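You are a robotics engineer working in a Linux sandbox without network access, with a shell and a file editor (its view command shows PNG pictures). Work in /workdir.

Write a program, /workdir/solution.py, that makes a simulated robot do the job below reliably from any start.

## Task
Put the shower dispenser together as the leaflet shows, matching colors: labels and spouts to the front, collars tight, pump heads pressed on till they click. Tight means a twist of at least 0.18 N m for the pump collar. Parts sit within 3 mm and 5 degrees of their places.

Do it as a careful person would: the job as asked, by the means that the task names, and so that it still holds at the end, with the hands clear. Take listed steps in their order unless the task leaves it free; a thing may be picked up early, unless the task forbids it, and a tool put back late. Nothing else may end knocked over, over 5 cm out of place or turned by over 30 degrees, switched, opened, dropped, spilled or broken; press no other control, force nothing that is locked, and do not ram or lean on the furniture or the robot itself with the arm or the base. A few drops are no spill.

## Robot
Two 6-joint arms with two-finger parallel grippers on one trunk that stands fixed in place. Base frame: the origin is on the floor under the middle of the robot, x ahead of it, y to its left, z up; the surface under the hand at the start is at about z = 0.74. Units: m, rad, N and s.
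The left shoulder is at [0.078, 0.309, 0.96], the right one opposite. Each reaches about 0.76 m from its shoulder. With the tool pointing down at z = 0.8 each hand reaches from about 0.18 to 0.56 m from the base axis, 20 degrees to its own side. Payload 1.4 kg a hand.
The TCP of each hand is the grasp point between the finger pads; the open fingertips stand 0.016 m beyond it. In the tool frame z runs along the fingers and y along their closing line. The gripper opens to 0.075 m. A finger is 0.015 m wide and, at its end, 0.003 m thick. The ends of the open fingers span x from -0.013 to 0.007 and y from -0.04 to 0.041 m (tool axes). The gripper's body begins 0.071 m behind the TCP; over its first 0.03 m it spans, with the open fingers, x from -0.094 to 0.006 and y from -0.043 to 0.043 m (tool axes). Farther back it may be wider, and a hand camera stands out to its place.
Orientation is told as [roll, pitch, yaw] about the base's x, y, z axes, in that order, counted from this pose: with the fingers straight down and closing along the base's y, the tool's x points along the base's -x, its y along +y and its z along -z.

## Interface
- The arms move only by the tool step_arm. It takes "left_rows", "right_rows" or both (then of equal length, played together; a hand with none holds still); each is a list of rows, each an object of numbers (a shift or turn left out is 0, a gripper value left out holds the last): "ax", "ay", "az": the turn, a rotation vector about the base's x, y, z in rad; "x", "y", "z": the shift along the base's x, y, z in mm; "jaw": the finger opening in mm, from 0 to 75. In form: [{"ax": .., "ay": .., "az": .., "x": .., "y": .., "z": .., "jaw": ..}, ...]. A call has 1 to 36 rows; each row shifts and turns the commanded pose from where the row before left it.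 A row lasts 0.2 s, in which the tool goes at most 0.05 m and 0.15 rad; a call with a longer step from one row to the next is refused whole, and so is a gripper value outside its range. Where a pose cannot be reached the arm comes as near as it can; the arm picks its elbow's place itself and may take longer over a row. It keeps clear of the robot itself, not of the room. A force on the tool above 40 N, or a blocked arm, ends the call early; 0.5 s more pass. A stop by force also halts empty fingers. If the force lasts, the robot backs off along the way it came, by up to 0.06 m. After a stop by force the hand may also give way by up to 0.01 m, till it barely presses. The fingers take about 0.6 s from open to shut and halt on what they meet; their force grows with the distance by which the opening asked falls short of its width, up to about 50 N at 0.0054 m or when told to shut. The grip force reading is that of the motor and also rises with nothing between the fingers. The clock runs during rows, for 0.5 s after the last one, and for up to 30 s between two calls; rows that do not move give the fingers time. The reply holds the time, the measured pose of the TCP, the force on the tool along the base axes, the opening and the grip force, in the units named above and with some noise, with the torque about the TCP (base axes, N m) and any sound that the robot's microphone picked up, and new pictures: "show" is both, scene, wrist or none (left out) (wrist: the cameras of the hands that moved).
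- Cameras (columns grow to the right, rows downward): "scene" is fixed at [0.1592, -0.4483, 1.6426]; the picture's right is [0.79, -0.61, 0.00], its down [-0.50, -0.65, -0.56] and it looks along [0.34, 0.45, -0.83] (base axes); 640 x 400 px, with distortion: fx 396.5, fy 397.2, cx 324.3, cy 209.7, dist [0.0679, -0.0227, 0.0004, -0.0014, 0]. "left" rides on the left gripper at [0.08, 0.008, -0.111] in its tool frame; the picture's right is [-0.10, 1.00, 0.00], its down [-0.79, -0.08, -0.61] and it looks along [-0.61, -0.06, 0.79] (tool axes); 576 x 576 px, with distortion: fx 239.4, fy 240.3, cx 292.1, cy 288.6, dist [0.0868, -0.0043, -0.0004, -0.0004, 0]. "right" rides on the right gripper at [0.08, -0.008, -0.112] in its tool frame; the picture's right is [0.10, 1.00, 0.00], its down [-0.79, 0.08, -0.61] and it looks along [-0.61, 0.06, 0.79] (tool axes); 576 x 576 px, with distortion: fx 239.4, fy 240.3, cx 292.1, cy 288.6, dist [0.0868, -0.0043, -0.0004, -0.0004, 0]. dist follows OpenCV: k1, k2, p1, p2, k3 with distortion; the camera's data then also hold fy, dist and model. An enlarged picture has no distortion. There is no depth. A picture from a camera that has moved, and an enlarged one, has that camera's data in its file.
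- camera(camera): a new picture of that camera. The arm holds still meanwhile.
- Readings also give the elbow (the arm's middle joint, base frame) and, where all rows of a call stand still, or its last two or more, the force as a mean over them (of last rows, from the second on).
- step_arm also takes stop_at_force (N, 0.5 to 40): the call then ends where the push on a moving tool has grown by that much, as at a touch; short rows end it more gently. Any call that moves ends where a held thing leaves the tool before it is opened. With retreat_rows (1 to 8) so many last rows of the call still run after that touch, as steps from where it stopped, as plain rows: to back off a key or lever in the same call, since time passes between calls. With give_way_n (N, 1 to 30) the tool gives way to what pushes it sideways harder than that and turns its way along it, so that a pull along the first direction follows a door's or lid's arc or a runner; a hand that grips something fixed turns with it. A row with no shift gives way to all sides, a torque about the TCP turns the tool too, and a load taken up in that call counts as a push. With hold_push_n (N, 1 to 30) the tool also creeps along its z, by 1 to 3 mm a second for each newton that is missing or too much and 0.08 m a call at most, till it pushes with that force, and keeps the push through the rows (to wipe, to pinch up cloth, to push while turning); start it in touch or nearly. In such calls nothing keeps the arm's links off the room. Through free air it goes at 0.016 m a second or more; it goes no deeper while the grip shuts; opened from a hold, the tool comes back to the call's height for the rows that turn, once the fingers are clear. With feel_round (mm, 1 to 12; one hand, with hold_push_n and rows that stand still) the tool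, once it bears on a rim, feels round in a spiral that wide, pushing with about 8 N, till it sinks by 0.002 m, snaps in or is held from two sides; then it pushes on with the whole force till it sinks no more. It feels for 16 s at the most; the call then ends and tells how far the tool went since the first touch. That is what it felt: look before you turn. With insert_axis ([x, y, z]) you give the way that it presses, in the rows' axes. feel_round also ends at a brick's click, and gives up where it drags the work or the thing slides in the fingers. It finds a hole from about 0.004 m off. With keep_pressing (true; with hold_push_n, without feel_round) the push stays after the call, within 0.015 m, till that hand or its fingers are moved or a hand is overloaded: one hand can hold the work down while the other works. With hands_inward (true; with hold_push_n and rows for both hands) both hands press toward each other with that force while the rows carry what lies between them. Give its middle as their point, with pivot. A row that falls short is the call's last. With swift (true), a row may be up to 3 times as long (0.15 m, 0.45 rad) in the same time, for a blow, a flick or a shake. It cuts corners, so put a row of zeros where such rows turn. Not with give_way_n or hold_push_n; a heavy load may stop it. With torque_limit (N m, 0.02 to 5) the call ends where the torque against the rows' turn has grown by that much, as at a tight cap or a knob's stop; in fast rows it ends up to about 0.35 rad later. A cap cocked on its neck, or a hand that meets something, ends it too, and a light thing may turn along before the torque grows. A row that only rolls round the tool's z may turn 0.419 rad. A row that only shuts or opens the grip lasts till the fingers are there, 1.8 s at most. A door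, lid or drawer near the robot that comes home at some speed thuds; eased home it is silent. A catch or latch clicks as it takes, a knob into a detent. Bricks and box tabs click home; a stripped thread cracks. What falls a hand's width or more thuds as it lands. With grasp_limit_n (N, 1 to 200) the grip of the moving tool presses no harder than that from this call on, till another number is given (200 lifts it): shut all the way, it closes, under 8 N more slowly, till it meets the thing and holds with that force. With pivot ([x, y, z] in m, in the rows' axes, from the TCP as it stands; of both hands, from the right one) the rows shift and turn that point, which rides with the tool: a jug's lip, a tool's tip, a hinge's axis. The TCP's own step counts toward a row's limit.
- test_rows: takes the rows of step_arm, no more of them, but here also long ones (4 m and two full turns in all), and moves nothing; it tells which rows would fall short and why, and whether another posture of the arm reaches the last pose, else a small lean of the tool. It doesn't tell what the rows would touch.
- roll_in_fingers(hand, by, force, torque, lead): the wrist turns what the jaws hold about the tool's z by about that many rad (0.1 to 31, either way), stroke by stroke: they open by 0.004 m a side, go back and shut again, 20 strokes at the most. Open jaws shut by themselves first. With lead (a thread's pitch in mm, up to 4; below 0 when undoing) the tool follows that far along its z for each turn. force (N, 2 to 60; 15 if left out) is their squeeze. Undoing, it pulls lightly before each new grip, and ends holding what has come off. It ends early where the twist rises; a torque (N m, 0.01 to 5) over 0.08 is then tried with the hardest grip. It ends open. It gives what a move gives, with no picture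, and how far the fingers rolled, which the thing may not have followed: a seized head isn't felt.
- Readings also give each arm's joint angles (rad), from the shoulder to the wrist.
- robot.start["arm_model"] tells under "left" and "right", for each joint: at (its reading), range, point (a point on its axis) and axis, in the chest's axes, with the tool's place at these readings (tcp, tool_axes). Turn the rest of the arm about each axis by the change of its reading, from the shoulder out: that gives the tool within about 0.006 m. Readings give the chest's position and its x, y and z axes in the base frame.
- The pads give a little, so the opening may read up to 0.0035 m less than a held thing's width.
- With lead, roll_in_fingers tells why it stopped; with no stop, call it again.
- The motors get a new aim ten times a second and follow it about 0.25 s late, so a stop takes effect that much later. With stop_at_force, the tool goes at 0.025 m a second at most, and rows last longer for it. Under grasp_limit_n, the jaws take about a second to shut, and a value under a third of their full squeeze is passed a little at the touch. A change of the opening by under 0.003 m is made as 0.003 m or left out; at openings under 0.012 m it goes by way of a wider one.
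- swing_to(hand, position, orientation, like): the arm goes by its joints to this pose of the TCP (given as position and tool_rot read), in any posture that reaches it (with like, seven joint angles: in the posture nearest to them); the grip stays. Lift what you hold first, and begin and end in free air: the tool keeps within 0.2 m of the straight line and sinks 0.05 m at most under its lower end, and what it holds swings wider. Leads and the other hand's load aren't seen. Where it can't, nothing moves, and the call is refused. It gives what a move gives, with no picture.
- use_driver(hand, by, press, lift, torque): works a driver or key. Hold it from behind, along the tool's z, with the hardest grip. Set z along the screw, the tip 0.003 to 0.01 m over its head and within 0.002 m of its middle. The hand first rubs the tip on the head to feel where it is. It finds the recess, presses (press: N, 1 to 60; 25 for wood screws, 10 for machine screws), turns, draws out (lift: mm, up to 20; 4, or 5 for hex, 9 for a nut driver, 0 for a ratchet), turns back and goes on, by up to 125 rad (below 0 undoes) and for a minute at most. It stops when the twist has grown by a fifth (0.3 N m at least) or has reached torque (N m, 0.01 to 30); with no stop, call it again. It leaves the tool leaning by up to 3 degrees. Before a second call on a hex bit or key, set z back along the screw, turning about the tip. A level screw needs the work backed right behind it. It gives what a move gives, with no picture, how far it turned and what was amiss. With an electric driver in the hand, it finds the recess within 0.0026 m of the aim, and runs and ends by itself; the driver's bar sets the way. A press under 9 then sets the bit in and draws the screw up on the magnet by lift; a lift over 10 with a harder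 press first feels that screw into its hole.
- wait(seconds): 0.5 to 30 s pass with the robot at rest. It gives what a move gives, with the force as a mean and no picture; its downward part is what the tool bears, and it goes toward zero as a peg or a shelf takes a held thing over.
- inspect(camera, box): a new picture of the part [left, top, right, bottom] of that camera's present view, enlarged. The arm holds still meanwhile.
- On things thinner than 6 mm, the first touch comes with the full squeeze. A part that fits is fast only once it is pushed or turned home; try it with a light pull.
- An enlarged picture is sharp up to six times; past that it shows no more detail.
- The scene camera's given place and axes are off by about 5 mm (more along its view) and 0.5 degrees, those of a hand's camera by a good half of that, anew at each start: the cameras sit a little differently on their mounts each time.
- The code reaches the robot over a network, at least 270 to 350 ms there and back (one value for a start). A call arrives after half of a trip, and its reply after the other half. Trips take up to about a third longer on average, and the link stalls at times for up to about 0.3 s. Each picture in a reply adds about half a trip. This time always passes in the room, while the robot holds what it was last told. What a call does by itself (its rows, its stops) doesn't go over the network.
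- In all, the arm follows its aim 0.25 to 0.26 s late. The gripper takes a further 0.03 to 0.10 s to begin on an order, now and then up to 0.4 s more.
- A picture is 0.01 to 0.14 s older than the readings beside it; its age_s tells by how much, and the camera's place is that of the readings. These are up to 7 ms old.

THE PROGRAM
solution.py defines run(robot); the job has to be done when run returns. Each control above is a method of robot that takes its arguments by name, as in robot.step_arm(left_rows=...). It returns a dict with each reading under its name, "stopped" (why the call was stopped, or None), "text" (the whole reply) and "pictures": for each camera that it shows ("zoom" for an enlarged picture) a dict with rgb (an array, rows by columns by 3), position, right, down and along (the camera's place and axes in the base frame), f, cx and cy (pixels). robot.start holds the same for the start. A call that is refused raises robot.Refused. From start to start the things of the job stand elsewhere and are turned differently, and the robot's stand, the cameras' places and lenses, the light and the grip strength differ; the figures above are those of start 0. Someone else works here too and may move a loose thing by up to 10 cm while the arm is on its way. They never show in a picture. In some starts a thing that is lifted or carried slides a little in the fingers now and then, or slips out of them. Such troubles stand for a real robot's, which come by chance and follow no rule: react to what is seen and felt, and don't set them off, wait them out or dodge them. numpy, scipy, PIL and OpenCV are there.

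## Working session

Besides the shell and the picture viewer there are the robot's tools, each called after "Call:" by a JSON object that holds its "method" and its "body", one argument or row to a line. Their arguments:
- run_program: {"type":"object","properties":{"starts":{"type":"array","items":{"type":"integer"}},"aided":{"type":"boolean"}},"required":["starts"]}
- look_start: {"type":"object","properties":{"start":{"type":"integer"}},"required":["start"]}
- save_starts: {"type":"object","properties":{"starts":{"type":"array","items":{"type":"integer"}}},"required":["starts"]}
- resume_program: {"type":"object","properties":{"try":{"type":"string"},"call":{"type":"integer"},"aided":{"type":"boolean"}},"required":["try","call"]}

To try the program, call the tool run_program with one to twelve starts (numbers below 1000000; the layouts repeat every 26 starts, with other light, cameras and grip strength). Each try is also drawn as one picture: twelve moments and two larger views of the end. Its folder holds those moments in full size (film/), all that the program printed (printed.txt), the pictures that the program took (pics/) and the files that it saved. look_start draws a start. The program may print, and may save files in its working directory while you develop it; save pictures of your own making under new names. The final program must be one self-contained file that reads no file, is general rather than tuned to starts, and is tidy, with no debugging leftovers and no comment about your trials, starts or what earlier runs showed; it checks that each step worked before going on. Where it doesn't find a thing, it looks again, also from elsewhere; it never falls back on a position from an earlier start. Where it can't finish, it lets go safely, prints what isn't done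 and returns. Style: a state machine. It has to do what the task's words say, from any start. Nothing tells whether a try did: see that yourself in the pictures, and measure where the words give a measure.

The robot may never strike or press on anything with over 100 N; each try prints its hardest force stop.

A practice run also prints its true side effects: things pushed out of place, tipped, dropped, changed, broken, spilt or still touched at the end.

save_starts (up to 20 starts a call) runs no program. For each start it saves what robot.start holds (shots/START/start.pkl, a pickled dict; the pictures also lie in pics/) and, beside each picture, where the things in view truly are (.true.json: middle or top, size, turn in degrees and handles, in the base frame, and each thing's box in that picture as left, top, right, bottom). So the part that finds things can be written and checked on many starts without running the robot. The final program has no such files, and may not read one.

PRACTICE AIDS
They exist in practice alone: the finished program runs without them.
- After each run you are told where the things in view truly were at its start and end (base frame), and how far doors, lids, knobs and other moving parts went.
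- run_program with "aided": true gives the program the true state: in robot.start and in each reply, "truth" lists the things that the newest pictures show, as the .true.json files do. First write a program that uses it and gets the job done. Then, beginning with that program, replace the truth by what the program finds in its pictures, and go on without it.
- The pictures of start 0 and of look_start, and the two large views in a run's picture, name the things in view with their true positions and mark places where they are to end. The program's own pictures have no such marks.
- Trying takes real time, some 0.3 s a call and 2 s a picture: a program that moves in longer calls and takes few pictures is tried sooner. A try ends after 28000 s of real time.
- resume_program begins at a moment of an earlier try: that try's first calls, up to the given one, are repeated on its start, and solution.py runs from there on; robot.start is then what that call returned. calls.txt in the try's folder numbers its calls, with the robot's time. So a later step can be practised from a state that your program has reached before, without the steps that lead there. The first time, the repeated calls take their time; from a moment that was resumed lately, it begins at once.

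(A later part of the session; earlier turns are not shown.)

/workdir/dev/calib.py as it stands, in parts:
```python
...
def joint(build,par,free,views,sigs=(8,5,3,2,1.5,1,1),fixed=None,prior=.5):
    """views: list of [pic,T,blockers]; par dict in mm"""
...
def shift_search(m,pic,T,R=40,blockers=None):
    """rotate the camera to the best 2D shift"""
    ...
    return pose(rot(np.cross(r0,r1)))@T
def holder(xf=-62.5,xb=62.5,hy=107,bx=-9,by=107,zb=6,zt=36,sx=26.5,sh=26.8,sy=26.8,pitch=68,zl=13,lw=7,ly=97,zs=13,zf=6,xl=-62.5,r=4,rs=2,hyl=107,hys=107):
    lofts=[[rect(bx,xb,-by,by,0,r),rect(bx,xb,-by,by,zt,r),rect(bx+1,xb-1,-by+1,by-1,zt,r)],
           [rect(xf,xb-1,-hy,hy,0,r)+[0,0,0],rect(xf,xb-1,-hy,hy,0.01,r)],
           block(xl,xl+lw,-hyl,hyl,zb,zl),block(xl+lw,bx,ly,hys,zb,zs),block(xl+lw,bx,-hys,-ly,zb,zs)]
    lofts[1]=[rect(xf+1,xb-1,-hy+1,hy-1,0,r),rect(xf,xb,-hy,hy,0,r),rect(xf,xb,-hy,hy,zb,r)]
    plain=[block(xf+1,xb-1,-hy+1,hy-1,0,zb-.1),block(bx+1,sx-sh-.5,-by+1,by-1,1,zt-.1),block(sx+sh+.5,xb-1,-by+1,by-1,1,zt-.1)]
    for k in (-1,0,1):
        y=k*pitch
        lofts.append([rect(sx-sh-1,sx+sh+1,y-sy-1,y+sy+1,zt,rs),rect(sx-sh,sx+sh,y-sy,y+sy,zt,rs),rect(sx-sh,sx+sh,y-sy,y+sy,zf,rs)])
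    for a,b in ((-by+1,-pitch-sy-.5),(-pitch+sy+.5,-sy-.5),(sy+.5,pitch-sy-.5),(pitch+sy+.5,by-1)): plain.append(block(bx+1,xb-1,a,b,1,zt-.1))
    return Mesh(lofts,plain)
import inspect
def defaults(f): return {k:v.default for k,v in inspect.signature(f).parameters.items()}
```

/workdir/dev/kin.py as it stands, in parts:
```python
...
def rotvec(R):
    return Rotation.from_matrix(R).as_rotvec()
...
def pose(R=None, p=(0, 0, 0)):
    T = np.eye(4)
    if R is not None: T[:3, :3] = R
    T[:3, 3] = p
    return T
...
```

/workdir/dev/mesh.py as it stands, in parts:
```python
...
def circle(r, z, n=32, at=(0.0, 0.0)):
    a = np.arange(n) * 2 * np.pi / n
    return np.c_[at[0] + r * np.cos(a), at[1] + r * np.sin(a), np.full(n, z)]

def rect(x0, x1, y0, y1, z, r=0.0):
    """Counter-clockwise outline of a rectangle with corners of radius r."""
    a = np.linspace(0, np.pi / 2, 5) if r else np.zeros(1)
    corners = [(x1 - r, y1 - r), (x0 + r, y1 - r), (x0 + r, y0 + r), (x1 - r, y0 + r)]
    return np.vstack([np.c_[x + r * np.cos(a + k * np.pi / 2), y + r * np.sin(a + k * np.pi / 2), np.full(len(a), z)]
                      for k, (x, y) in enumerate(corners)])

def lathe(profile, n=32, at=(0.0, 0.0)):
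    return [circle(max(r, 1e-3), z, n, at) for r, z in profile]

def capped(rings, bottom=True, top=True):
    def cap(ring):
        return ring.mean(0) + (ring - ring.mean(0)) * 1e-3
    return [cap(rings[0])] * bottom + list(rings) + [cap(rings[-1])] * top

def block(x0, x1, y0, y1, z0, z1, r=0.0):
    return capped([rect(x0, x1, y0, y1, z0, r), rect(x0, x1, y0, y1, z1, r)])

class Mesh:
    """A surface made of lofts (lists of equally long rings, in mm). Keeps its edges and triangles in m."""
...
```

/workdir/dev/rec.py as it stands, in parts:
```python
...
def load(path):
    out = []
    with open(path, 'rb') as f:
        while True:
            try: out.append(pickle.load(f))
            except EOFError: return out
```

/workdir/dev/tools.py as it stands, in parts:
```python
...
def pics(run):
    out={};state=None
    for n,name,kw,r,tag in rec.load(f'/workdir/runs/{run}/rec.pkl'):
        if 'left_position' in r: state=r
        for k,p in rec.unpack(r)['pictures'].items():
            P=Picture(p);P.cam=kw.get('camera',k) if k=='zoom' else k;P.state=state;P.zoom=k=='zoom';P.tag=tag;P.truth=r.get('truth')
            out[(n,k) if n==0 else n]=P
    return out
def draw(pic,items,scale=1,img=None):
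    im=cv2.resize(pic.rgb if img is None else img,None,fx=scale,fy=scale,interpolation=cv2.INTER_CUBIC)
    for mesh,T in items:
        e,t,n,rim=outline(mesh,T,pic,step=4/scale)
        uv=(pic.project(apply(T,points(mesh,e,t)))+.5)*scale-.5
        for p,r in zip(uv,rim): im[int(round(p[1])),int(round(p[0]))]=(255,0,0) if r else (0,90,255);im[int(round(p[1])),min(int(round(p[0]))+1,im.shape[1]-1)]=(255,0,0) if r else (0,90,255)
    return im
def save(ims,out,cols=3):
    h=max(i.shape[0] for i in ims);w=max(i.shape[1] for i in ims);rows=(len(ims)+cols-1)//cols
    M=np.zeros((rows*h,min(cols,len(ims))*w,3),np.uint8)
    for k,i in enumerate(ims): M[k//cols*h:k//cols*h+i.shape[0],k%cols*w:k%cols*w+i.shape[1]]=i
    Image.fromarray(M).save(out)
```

View /workdir/v/a.png

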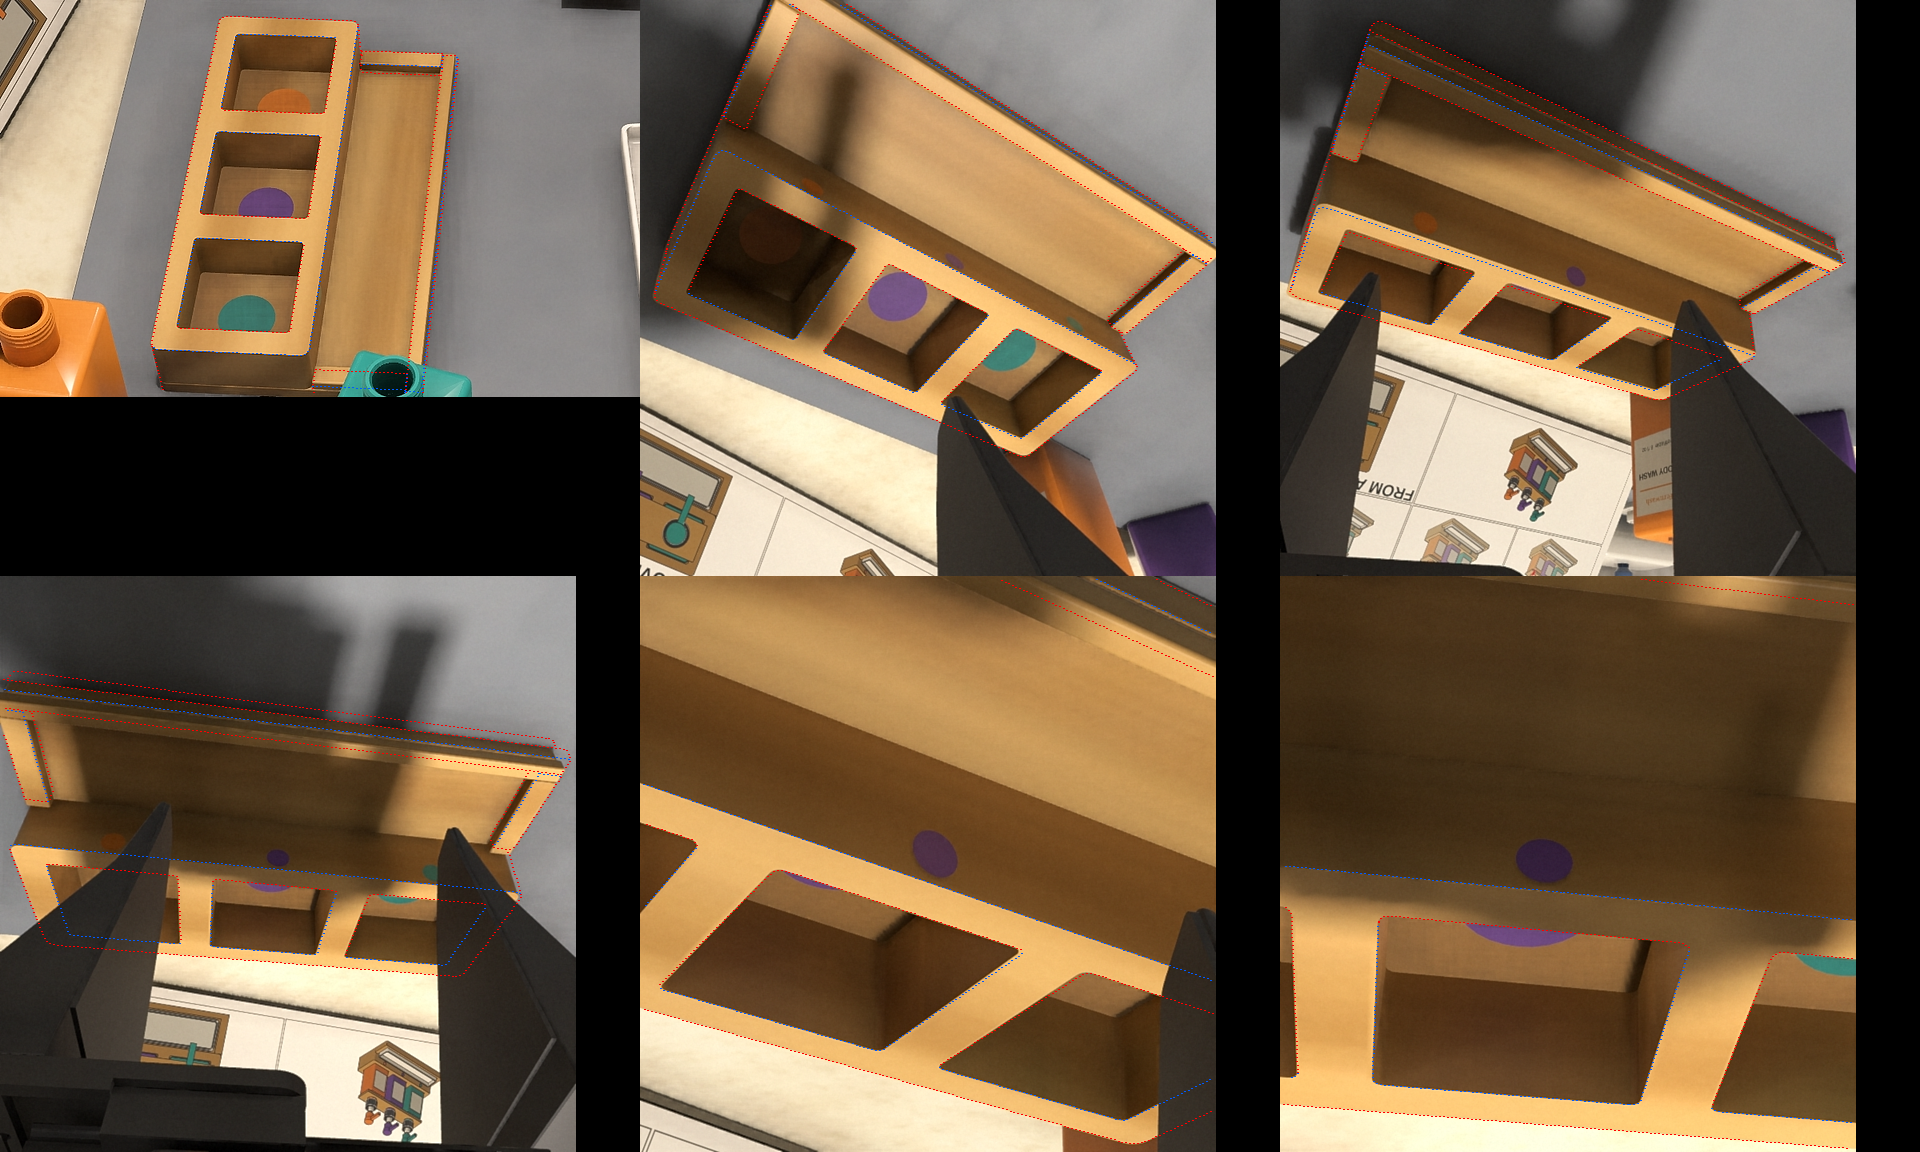

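```bash
cd /workdir; python3 - <<'EOF'
s=open('dev/calib.py').read()
a=s.index('def holder(');b=s.index('import inspect')
s=s[:a]+'''def holder(xf=-62.5,xb=62.5,hy=107,bx=-11.5,by=107,zb=6,zt=36,sx=25.5,sh=26.8,sy=26.8,pitch=68,zl=12,lw=7,ly=98,zs=12,zf=6,xl=-62.5,r=4,rs=2,hyl=107,hys=106,z0=0):
    lofts=[[rect(bx-1,xb-1,-by+3,by-3,zb,r),rect(bx,xb,-by,by,zb,r),rect(bx,xb,-by,by,zt,r),rect(bx+1,xb-1,-by+1,by-1,zt,r)],
           [rect(xf+1,xb-1,-hy+1,hy-1,z0,r),rect(xf,xb,-hy,hy,z0,r),rect(xf,xb,-hy,hy,zb,r)],
           block(xl,xl+lw,-hyl,hyl,zb,zl),block(xl+lw,bx,ly,hys,zb,zs),block(xl+lw,bx,-hys,-ly,zb,zs)]
    plain=[block(xf+1,xb-1,-hy+1,hy-1,z0,zb-.1),block(bx+1,sx-sh-.5,-by+1,by-1,1,zt-.1),block(sx+sh+.5,xb-1,-by+1,by-1,1,zt-.1)]
    for k in (-1,0,1):
        y=k*pitch
        lofts.append([rect(sx-sh-1,sx+sh+1,y-sy-1,y+sy+1,zt,rs),rect(sx-sh,sx+sh,y-sy,y+sy,zt,rs),rect(sx-sh,sx+sh,y-sy,y+sy,zf,rs),rect(sx-sh+1,sx+sh-1,y-sy+1,y+sy-1,zf,rs)])
    for a,b in ((-by+1,-pitch-sy-.5),(-pitch+sy+.5,-sy-.5),(sy+.5,pitch-sy-.5),(pitch+sy+.5,by-1)): plain.append(block(bx+1,xb-1,a,b,1,zt-.1))
    return Mesh(lofts,plain)
'''+s[b:]
open('dev/calib.py','w').write(s)
EOF
cat > t.py <<'EOF'
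import sys;sys.path.insert(0,'dev')
from calib import *
ps=pics('006_start7')
H=pose(None,[0.4425,-0.02,0.748])
par=defaults(holder);m=holder()
ks=(4,13,15,18,16,19)
views=[[ps[k],shift_search(m,ps[k],inv(ps[k].read)@H,40 if k not in(16,19) else 80)] for k in ks]
par=joint(holder,par,[],views,(10,8,5,3))
par=joint(holder,par,['bx','by','zb','zf','sx','sh','sy'],views,(5,4,3,2.5,2,1.5,1,1))
views.append([ps[20],views[3][1].copy()])
par=joint(holder,par,['bx','by','zb','zf','sx','sh','sy','zl','lw','ly','zs','xl','hys','hy','xf','z0','hyl'],views,(5,4,3,2.5,2,1.5,1,1))
m=holder(**par)
save([draw(v[0],[(m,v[1])]) for v in views[:5]+views[6:]],'v/a.png')
for k,v in zip(ks,views):
    C=H@inv(v[1]);print(k,(C[:3,3]-v[0].read[:3,3])*1e3,np.degrees(rotvec(C[:3,:3]@v[0].read[:3,:3].T)))
pickle.dump({k:H@inv(v[1]) for k,v in zip(ks,views)},open('cams006.pkl','wb'))
EOF
time python3 t.py
```

```text
 [0.91 0.87 0.83 0.74 0.76 0.7 ]
bx=-12.19(0.03) by=107.13(0.04) zb=7.95(0.03) zf=8.05(0.03) sx=25.13(0.03) sh=26.93(0.02) sy=26.69(0.01) [0.79 0.67 0.72 0.65 0.85 0.72]
bx=-11.55(0.07) by=107.18(0.05) zb=8.20(0.03) zf=8.14(0.03) sx=25.53(0.05) sh=26.67(0.03) sy=26.71(0.01) zl=12.96(0.04) lw=7.16(0.02) ly=97.32(0.05) zs=13.67(0.04) xl=-62.16(0.09) hys=107.25(0.05) hy=106.92(0.06) xf=-62.40(0.09) z0=0.41(0.09) hyl=107.66(0.07) [0.83 0.75 0.84 0.75 0.87 0.83 0.8 ]
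4 [ 1.158 -0.3    3.912] [ 0.139  0.299 -0.116]
13 [-5.599 -6.464 -1.222] [ 0.852 -2.718  2.276]
15 [-6.216 -6.007 -0.025] [ 0.474 -2.62   2.39 ]
18 [-9.029 -5.657 -0.148] [ 1.078 -2.15   2.357]
16 [-5.812 -5.93  -0.508] [ 0.494 -2.648  2.407]
19 [-8.782 -5.219 -0.735] [ 1.034 -2.224  2.297]
real	0m6.989s
user	0m10.892s
sys	0m0.632s
```

View /workdir/v/a.png

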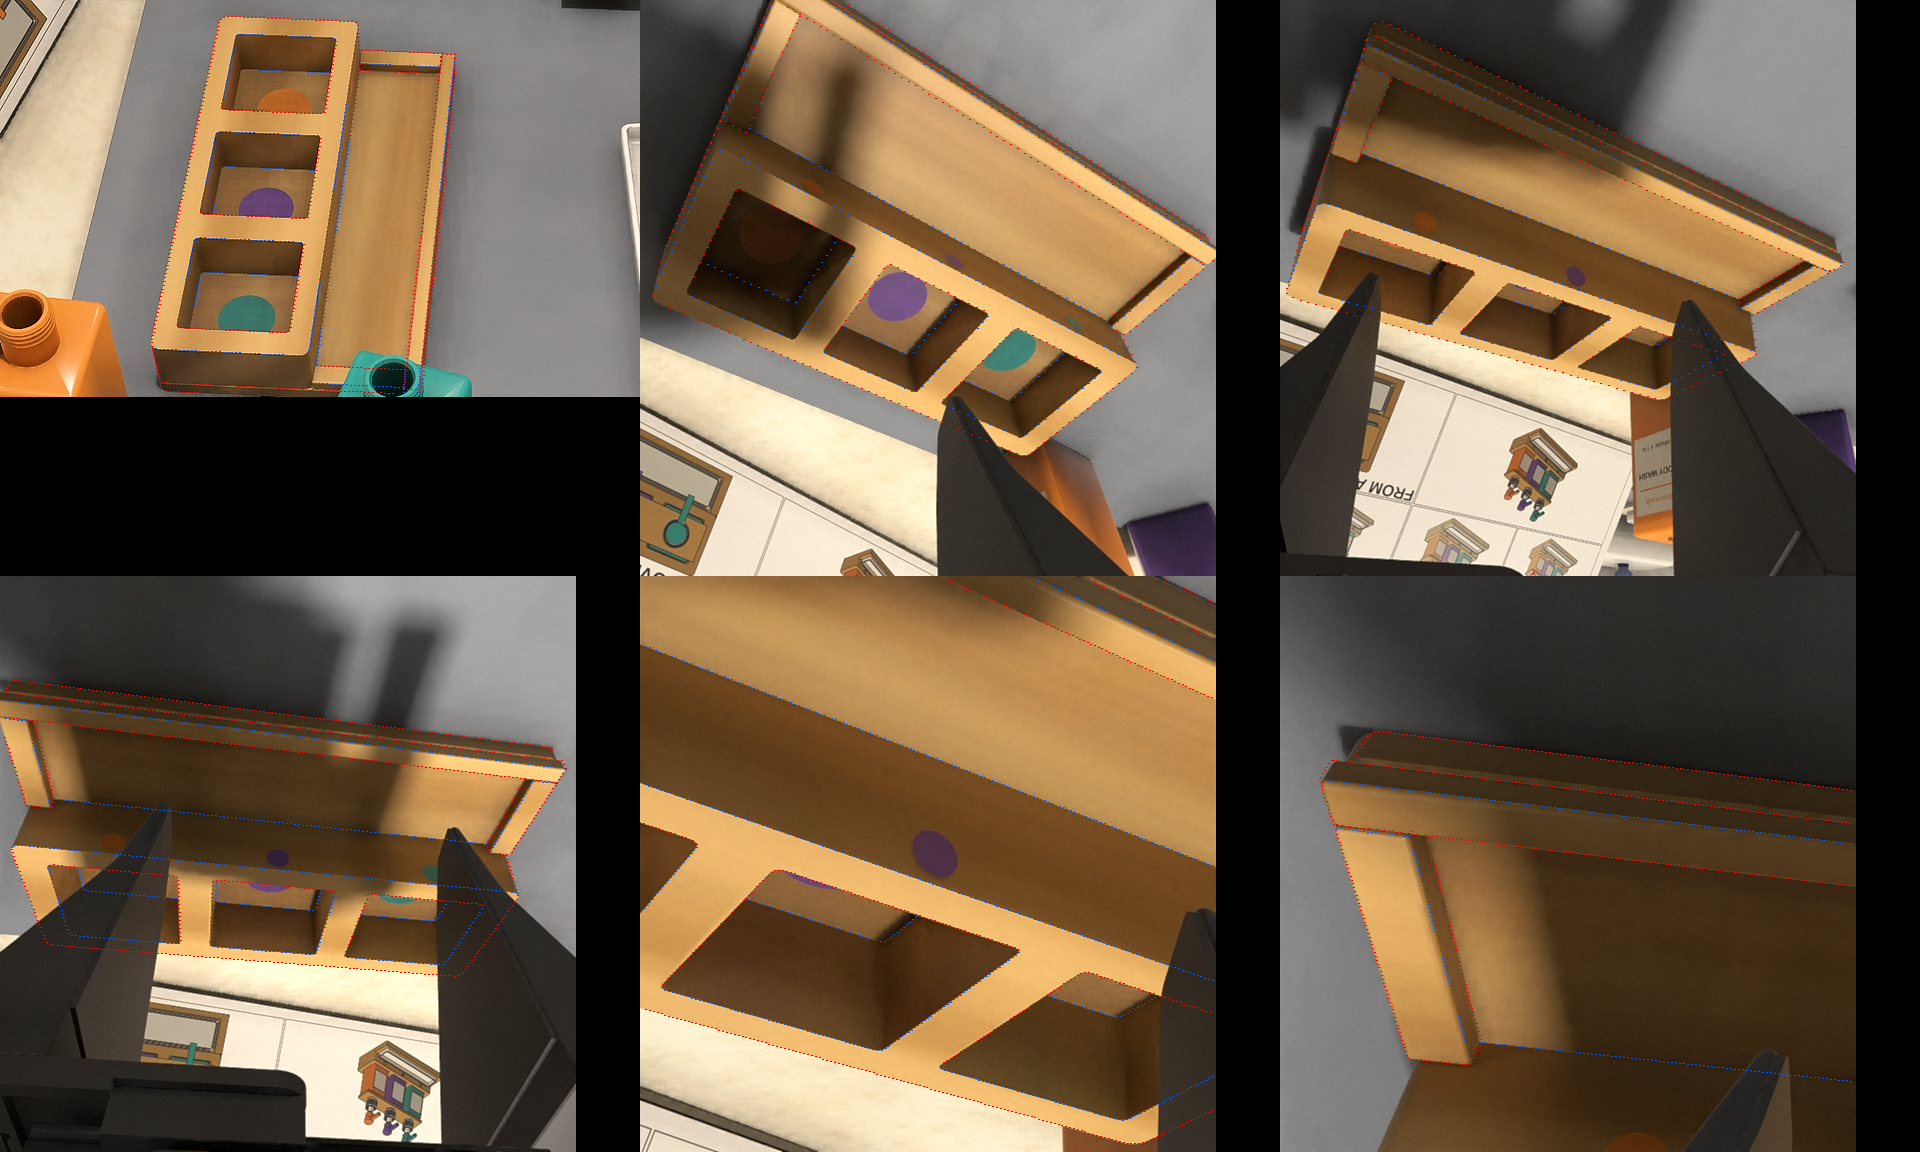

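```bash
cd /workdir; cat >> dev/calib.py <<'EOF'
def bottle(h=26,r=3,zs=103,rb=1.5,ins=2.5,zs2=106,zn=108,rn=11,rt=11.8,zt0=118,zt1=127,ro=10.8,ri=8.3,top=129):
    sq=lambda a,z,rr:rect(-a,a,-a,a,z,rr)
    body=capped([sq(h-rb,0,r-1),sq(h-.3*rb,.3*rb,r-.3),sq(h,rb,r),sq(h,zs,r),sq(h-.3*ins,zs+.7*(zs2-zs),r-.3),sq(h-ins,zs2,r-1),sq(rn-1,zn,rn-1.5)],top=False)
    neck=lathe([(rn+1,zn-.1),(rn,zn),(rn,zt0),(rt,zt0+1.5),(rt,zt1),(ro,top),(ri,top),(ri,zn)],48)
    return Mesh([body,neck])
def label(w=21,z0=40,z1=92,h=26.2):
    return Mesh([[r[:,[2,0,1]]*[-1,-1,1] for r in block(-w,w,z0,z1,h-1,h)]])
def pump(rt=2.5,z1=69,z2=79,rb=7.2,zf=108,rf=11.5,zf2=110.5,rs=7,zs=124,rm=4,top=144,z0=0,rc=3):
    return Mesh([lathe([(0,z0),(rt*.5,z0),(rt,z0+2.5),(rt,z1),(rb,z2),(rb,zf),(rf,zf),(rf,zf2),(rs,zf2),(rs,zs-1),(rs-1,zs),(rm,zs),(rm,top-1.2),(rc,top),(0,top)],48)])
def collar(r=15.3,rh=7.4,top=18,zi=15.5,ri=12.5,rt=15.2):
    return Mesh([lathe([(ri,0),(r,0),(r,top-1.5),(rt,top),(rh,top),(rh,zi),(ri,zi),(ri,0),(r,0)],48)])
def head(r0=11,z0=10,r1=12.5,z1=11.5,zt=23,b=1.5,w=4,L=45.5,sz0=15,sz1=22,tz0=13,tz1=20):
    body=lathe([(0,0),(r0,0),(r0,z0),(r1,z1),(r1,zt-b),(r1-.3*b,zt-.3*b),(r1-b,zt),(0,zt)],48)
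    sec=lambda x,a,c:np.array([[x,p[0],p[1]] for p in rect(-w,w,a,c,0,1.5)])
    return Mesh([body,capped([sec(-L,tz0,tz1),sec(-8,sz0,sz1)])])
def trough(hx=20.5,hy=95.5,top=15,r=4,bx=19,by=94,w=2,zf=2,rim=1.5):
    R=lambda a,b,z:rect(-a,a,-b,b,z,max(.5,r-(hx-a)*.5))
    return Mesh([capped([R(bx,by,0),R(bx+.3,by+.3,top-rim),R(hx,hy,top-rim),R(hx,hy,top),R(hx-w,hy-w,top),R(hx-w-.5,hy-w-.5,zf)])])
def yoke(hx=22,hy=100,t=6,rh=13,pitch=68):
    lofts=[[rect(-hx+1,hx-1,-hy+1,hy-1,0),rect(-hx,hx,-hy,hy,0),rect(-hx,hx,-hy,hy,t),rect(-hx+1,hx-1,-hy+1,hy-1,t)]]
    plain=[]
    for k in (-1,0,1):
        lofts.append(lathe([(rh+1,t),(rh,t),(rh,0),(rh+1,0)],24,(0,k*pitch)))
        a=np.arange(24)*np.pi/12;c=np.c_[np.cos(a),np.sin(a)];c/=np.abs(c).max(1,keepdims=True)
        out=lambda z:np.c_[c[:,0]*(hx-.5),np.clip(k*pitch+c[:,1]*pitch/2,-hy+.5,hy-.5),np.full(24,z)]
        plain+= [[out(t),circle(rh+.5,t,24,(0,k*pitch))],[circle(rh+.5,0,24,(0,k*pitch)),out(0)]]
    return Mesh(lofts,plain)
def rack(hx=18,hy=85,top=119,t=8,lw=8,lx=18):
    return Mesh([block(-hx,hx,-hy,hy,top-t,top),block(-lx,lx,hy-lw,hy,0,top-t),block(-lx,lx,-hy,-hy+lw,0,top-t)])
def corrected(p,E):
    return p.read@E if p.cam!='scene' else p.read
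EOF
cat > t.py <<'EOF'
import sys;sys.path.insert(0,'dev')
from calib import *
ps=pics('006_start7');cams=pickle.load(open('cams006.pkl','rb'))
ER=inv(ps[15].read)@cams[15];ES=inv(ps[4].read)@cams[4]
H=pose(None,[0.4425,-0.02,0.748]);mh=holder(zb=8,zf=8,zl=13,zs=13.7,ly=97.3,hys=107,sh=26.7,sy=26.7)
v=[[ps[49],shift_search(mh,ps[49],inv(ps[49].read)@H)]];joint(lambda:mh,{},[],v,(4,3,2,1));C=H@inv(v[0][1]);EL=inv(ps[49].read)@C
print((C[:3,3]-ps[49].read[:3,3])*1e3,np.degrees(rotvec(C[:3,:3]@ps[49].read[:3,:3].T)))
E={'left':EL,'right':ER,'scene':ES};pickle.dump(E,open('E006.pkl','wb'))
def V(m,ks,W,R=30): return [[ps[k],shift_search(m,ps[k],inv(ps[k].read@E[ps[k].cam])@W,R)] for k in ks]
ims=[]
d=np.radians
# bottle; yaw -90 = label to the robot
W=pose(rz(d(-104+90)),[0.38,0.159,0.748]);par=defaults(bottle);v=V(bottle(),(37,38,51,10),W,40)
joint(bottle,par,[],v,(8,5,3));par=joint(bottle,par,['zs','zs2','zn','rn','rt','ro','ri','zt0','zt1','r','top'],v,(5,4,3,2,1.5,1))
m=bottle(**par);ims+=[draw(x[0],[(m,x[1])]) for x in v]
v=[[x[0],x[1]] for x in v[:2]+v[3:]];joint(label,defaults(label),['w','z0','z1'],v,(12,8,5,3,2,1),fixed=np.full(6,1e14))
W=pose(None,[0.5075,-0.23,0.759]);par=defaults(pump)
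mr=rack();WR=pose(None,[0.5075,-0.28,0.748])
v=V(mr,(21,22,5,26),WR,30);joint(rack,defaults(rack),[],v,(8,5));pr=joint(rack,defaults(rack),['hx','hy','t','lw','lx'],v,(8,6,5,4,3,2,1.5,1));mr=rack(**pr)
ims+=[draw(x[0],[(mr,x[1]),(pump(),x[1]@inv(WR)@W)]) for x in v]
pickle.dump(([x[1] for x in v],pr),open('rack006.pkl','wb'))
save(ims,'v/a.png',4)
EOF
time python3 t.py
```

```text
 [0.72]
[-0.392 -2.622 12.397] [2.291 1.132 1.864]
 [0.9  0.72 0.72 0.88]
zs=103.19(0.18) zs2=106.09(0.13) zn=106.47(0.13) rn=11.99(0.02) rt=12.43(0.02) ro=11.84(0.02) ri=8.41(0.02) zt0=118.68(0.20) zt1=126.92(0.16) r=4.31(0.08) top=128.17(0.13) [0.86 0.74 0.73 0.84]
w=20.10(0.01) z0=44.03(0.04) z1=94.38(0.01) [0.88 0.64 0.54]
 [0.87 0.89 0.86 0.69]
hx=18.99(0.04) hy=86.53(0.20) t=6.88(0.05) lw=8.79(0.05) lx=19.04(0.05) [0.68 0.87 0.66 0.7 ]
real	0m4.103s
user	0m5.130s
sys	0m0.376s
```

View /workdir/v/a.png

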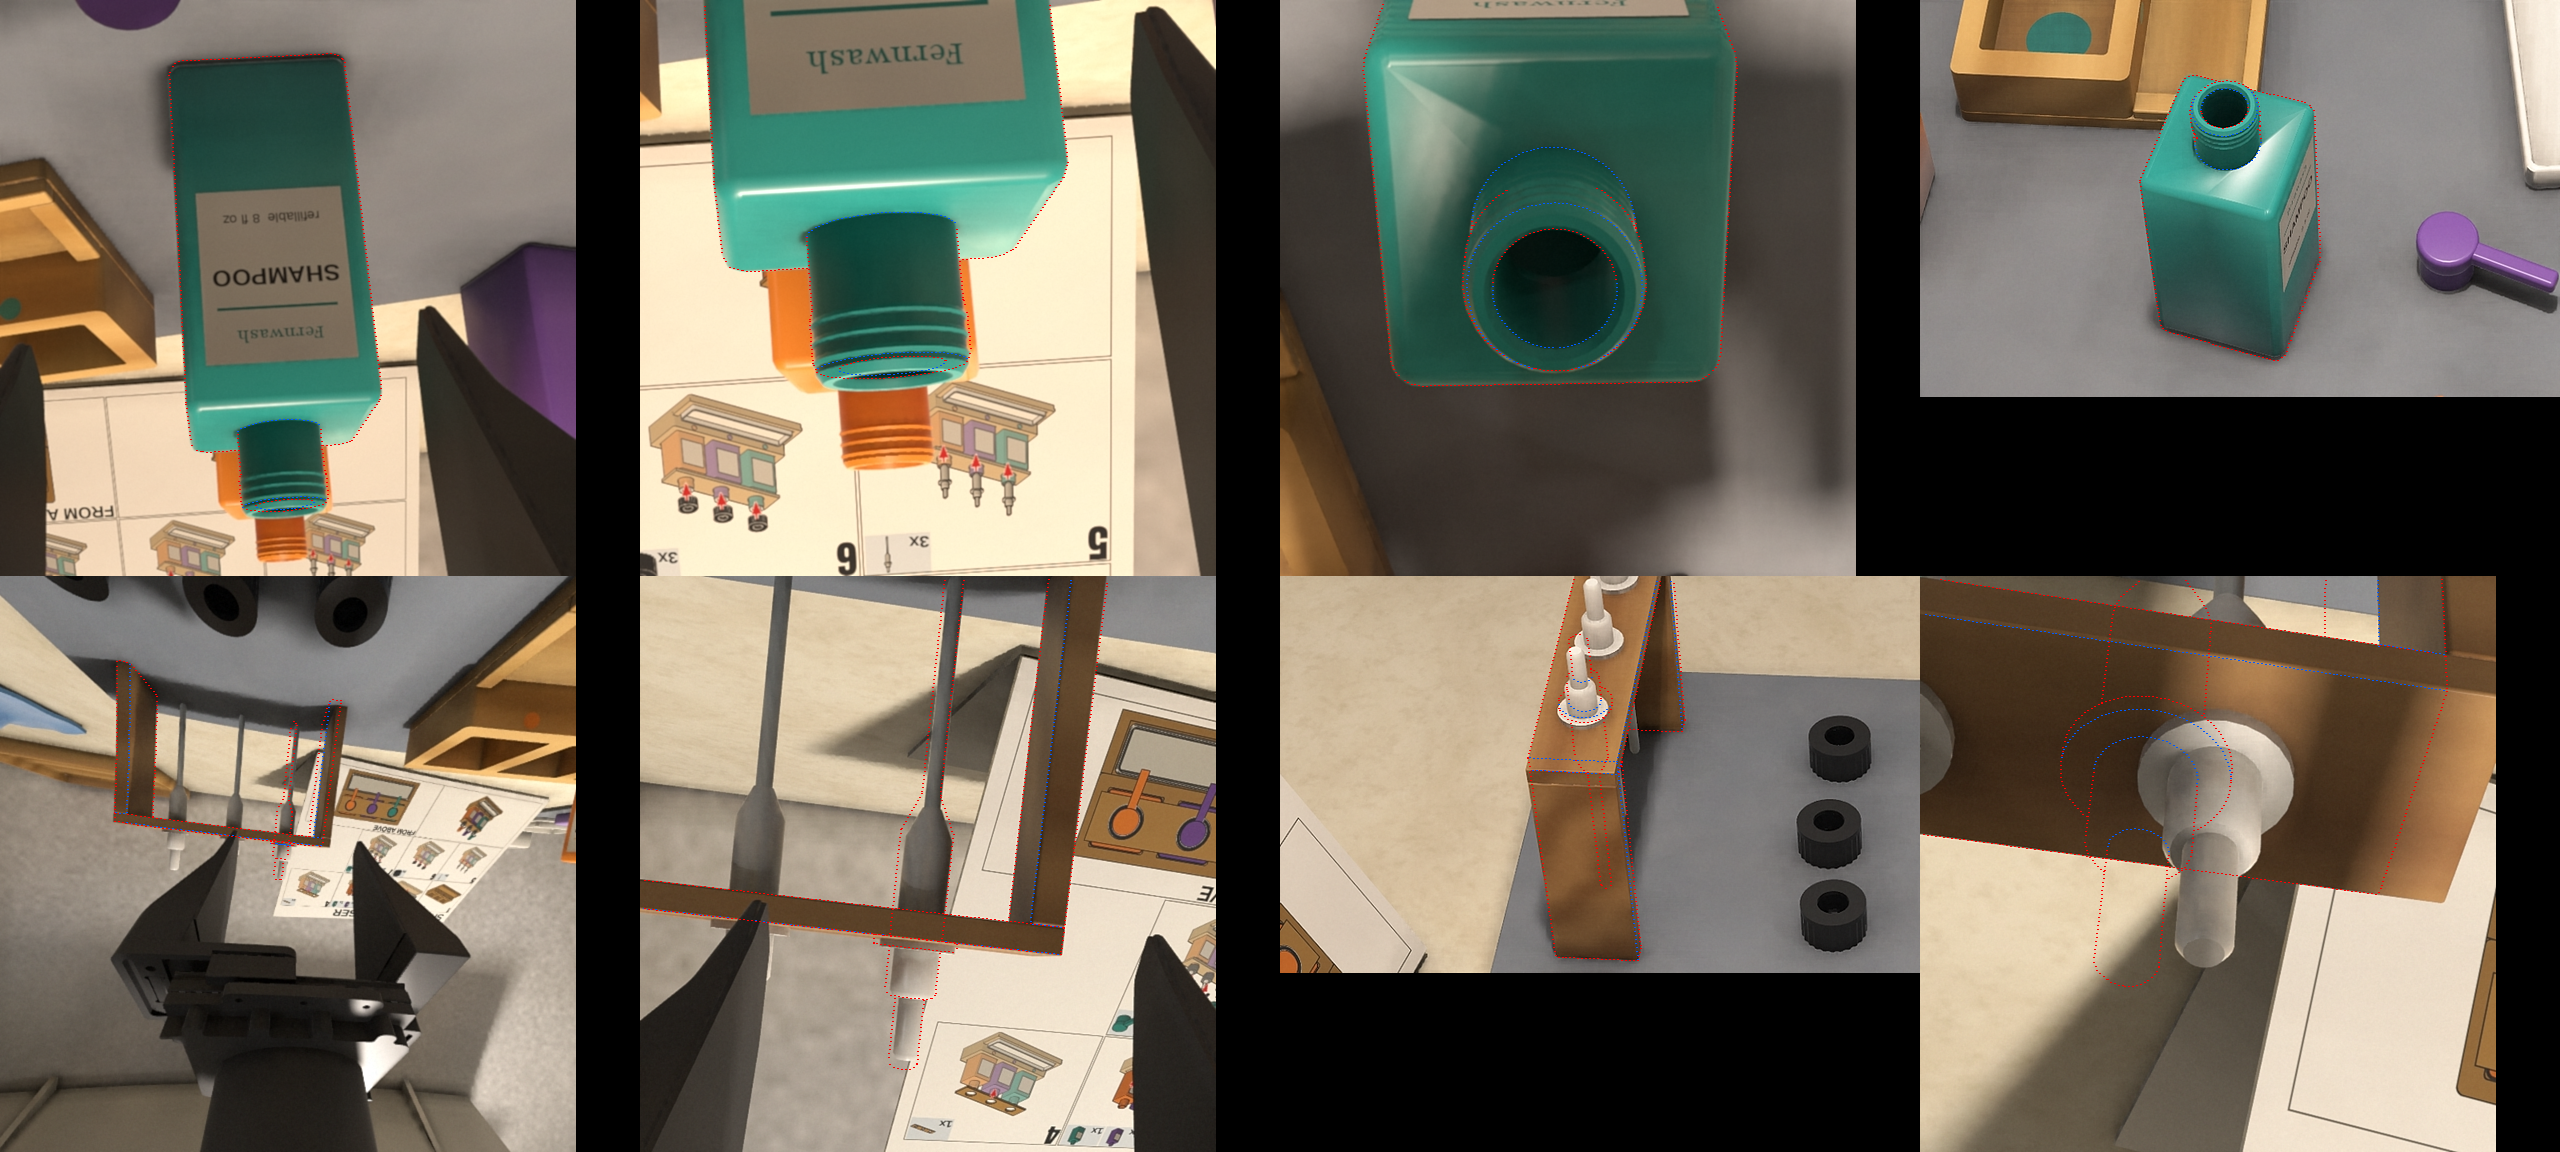

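```bash
cd /workdir; cat > t.py <<'EOF'
import sys;sys.path.insert(0,'dev')
from calib import *
ps=pics('006_start7');E=pickle.load(open('E006.pkl','rb'))
def V(m,ks,W,R=30): return [[ps[k],shift_search(m,ps[k],inv(ps[k].read@E[ps[k].cam])@W,R)] for k in ks]
ims=[];d=np.radians
W=pose(None,[0.5075,-0.23,0.759]);WR=pose(None,[0.5075,-0.28,0.748])
def both(hx=19,hy=90,t=7,lw=9,lx=19,**k):
    m=rack(hx,hy,119,t,lw,lx)
    for y in (-.05,0,.05):
        p=pump(**k);o=np.array([0,y,.011])
        m.ends=np.vstack([m.ends,p.ends+o]);m.normals=np.vstack([m.normals,p.normals]);m.sharp=np.r_[m.sharp,p.sharp];m.tris=np.vstack([m.tris,p.tris+o])
    return m
par={**defaults(both),**defaults(pump)};par.pop('k');par.update(rb=6.8,rs=6.8,rm=3.8,z1=71,z2=81)
v=V(both(**par),(21,22,5,26),WR,30);v[3][1]=shift_search(pump(),ps[26],v[3][1]@inv(WR)@W,40)@inv(W)@WR
joint(both,par,[],v,(8,5,3));par=joint(both,par,['hx','hy','t','lw','lx'],v,(6,5,4,3,2))
v+=[[ps[k],v[1][1].copy()] for k in (23,24)]
par=joint(both,par,['hx','hy','t','lw','lx','rt','z1','z2','rb','rf','zf2','rs','zs','rm','top','z0'],v,(5,4,3,2,1.5,1))
m=both(**par);ims+=[draw(x[0],[(m,x[1])]) for x in (v[0],v[3],v[5])]
for x in v[:4]: 
    C=WR@inv(x[1]);print((C[:3,3]-x[0].read[:3,3])*1e3,np.degrees(rotvec(C[:3,:3]@x[0].read[:3,:3].T)))
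def fitpart(f,ks,W,free,R=40,**p0):
    par={**defaults(f),**p0};v=V(f(**par),ks,W,R)
    joint(f,par,[],v,(8,5,3));par=joint(f,par,free,v,(5,4,3,2,1.5,1));m=f(**par)
    return [draw(x[0],[(m,x[1])]) for x in v]
ims+=fitpart(collar,(28,30,6),pose(None,[0.4025,-0.275,0.748]),['rh','top','rt'],80)[:1]
ims+=fitpart(head,(40,11,43),pose(None,[0.281+.0165,0.225,0.748]),['r0','z0','z1','w','L','sz0','sz1','tz0','tz1'],60)[:2]
ims+=fitpart(trough,(44,46,48,8),pose(rz(d(97+90)),[0.258,0.011,0.748]),['hx','r','w','bx','by'],60)[1:3]
ims+=fitpart(yoke,(32,33,7),pose(None,[0.3025,-0.275,0.760]),['hx','rh','hy'],60)[:1]
save(ims,'v/a.png',3)
EOF
time python3 t.py
```

```text
 [0.88 0.81 0.85 0.64]
hx=19.91(0.02) hy=89.87(0.03) t=7.72(0.02) lw=9.74(0.03) lx=19.92(0.03) [0.86 0.82 0.88 0.81]
hx=19.78(0.02) hy=89.87(0.02) t=7.68(0.01) lw=9.92(0.02) lx=19.73(0.03) rt=2.47(0.01) z1=67.95(0.09) z2=78.06(0.09) rb=7.11(0.01) rf=11.43(0.01) zf2=110.99(0.01) rs=6.95(0.01) zs=125.77(0.02) rm=3.99(0.01) top=144.44(0.05) z0=0.03(0.33) [0.79 0.8  0.81 0.72 0.86 0.87]
[-11.235  -6.628   0.519] [-1.374 -3.412  1.879]
[-11.626  -4.763  -1.949] [-1.277 -4.098  1.385]
[-2.744 -0.699  4.892] [ 0.21   0.132 -0.061]
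[-7.381 -4.914  2.488] [-0.355 -2.116  2.38 ]
 [0.85 0.86 0.96]
rh=7.49(0.01) top=17.50(0.03) rt=15.53(0.02) [0.71 0.78 0.92]
 [0.82 0.87 0.91]
r0=11.09(0.04) z0=12.34(0.34) z1=15.98(0.23) w=4.06(0.02) L=45.49(0.17) sz0=15.66(0.40) sz1=22.35(0.38) tz0=16.04(0.50) tz1=23.68(0.57) [0.86 0.77 0.79]
 [0.86 0.83 0.66 0.89]
hx=20.37(0.02) r=5.13(0.07) w=1.91(0.01) bx=18.21(0.24) by=93.54(0.18) [0.58 0.63 0.53 0.68]
 [0.87 0.77 0.95]
hx=21.80(0.02) rh=13.61(0.01) hy=99.76(0.06) [0.89 0.84 0.94]
real	0m9.420s
user	0m14.319s
sys	0m0.718s
```

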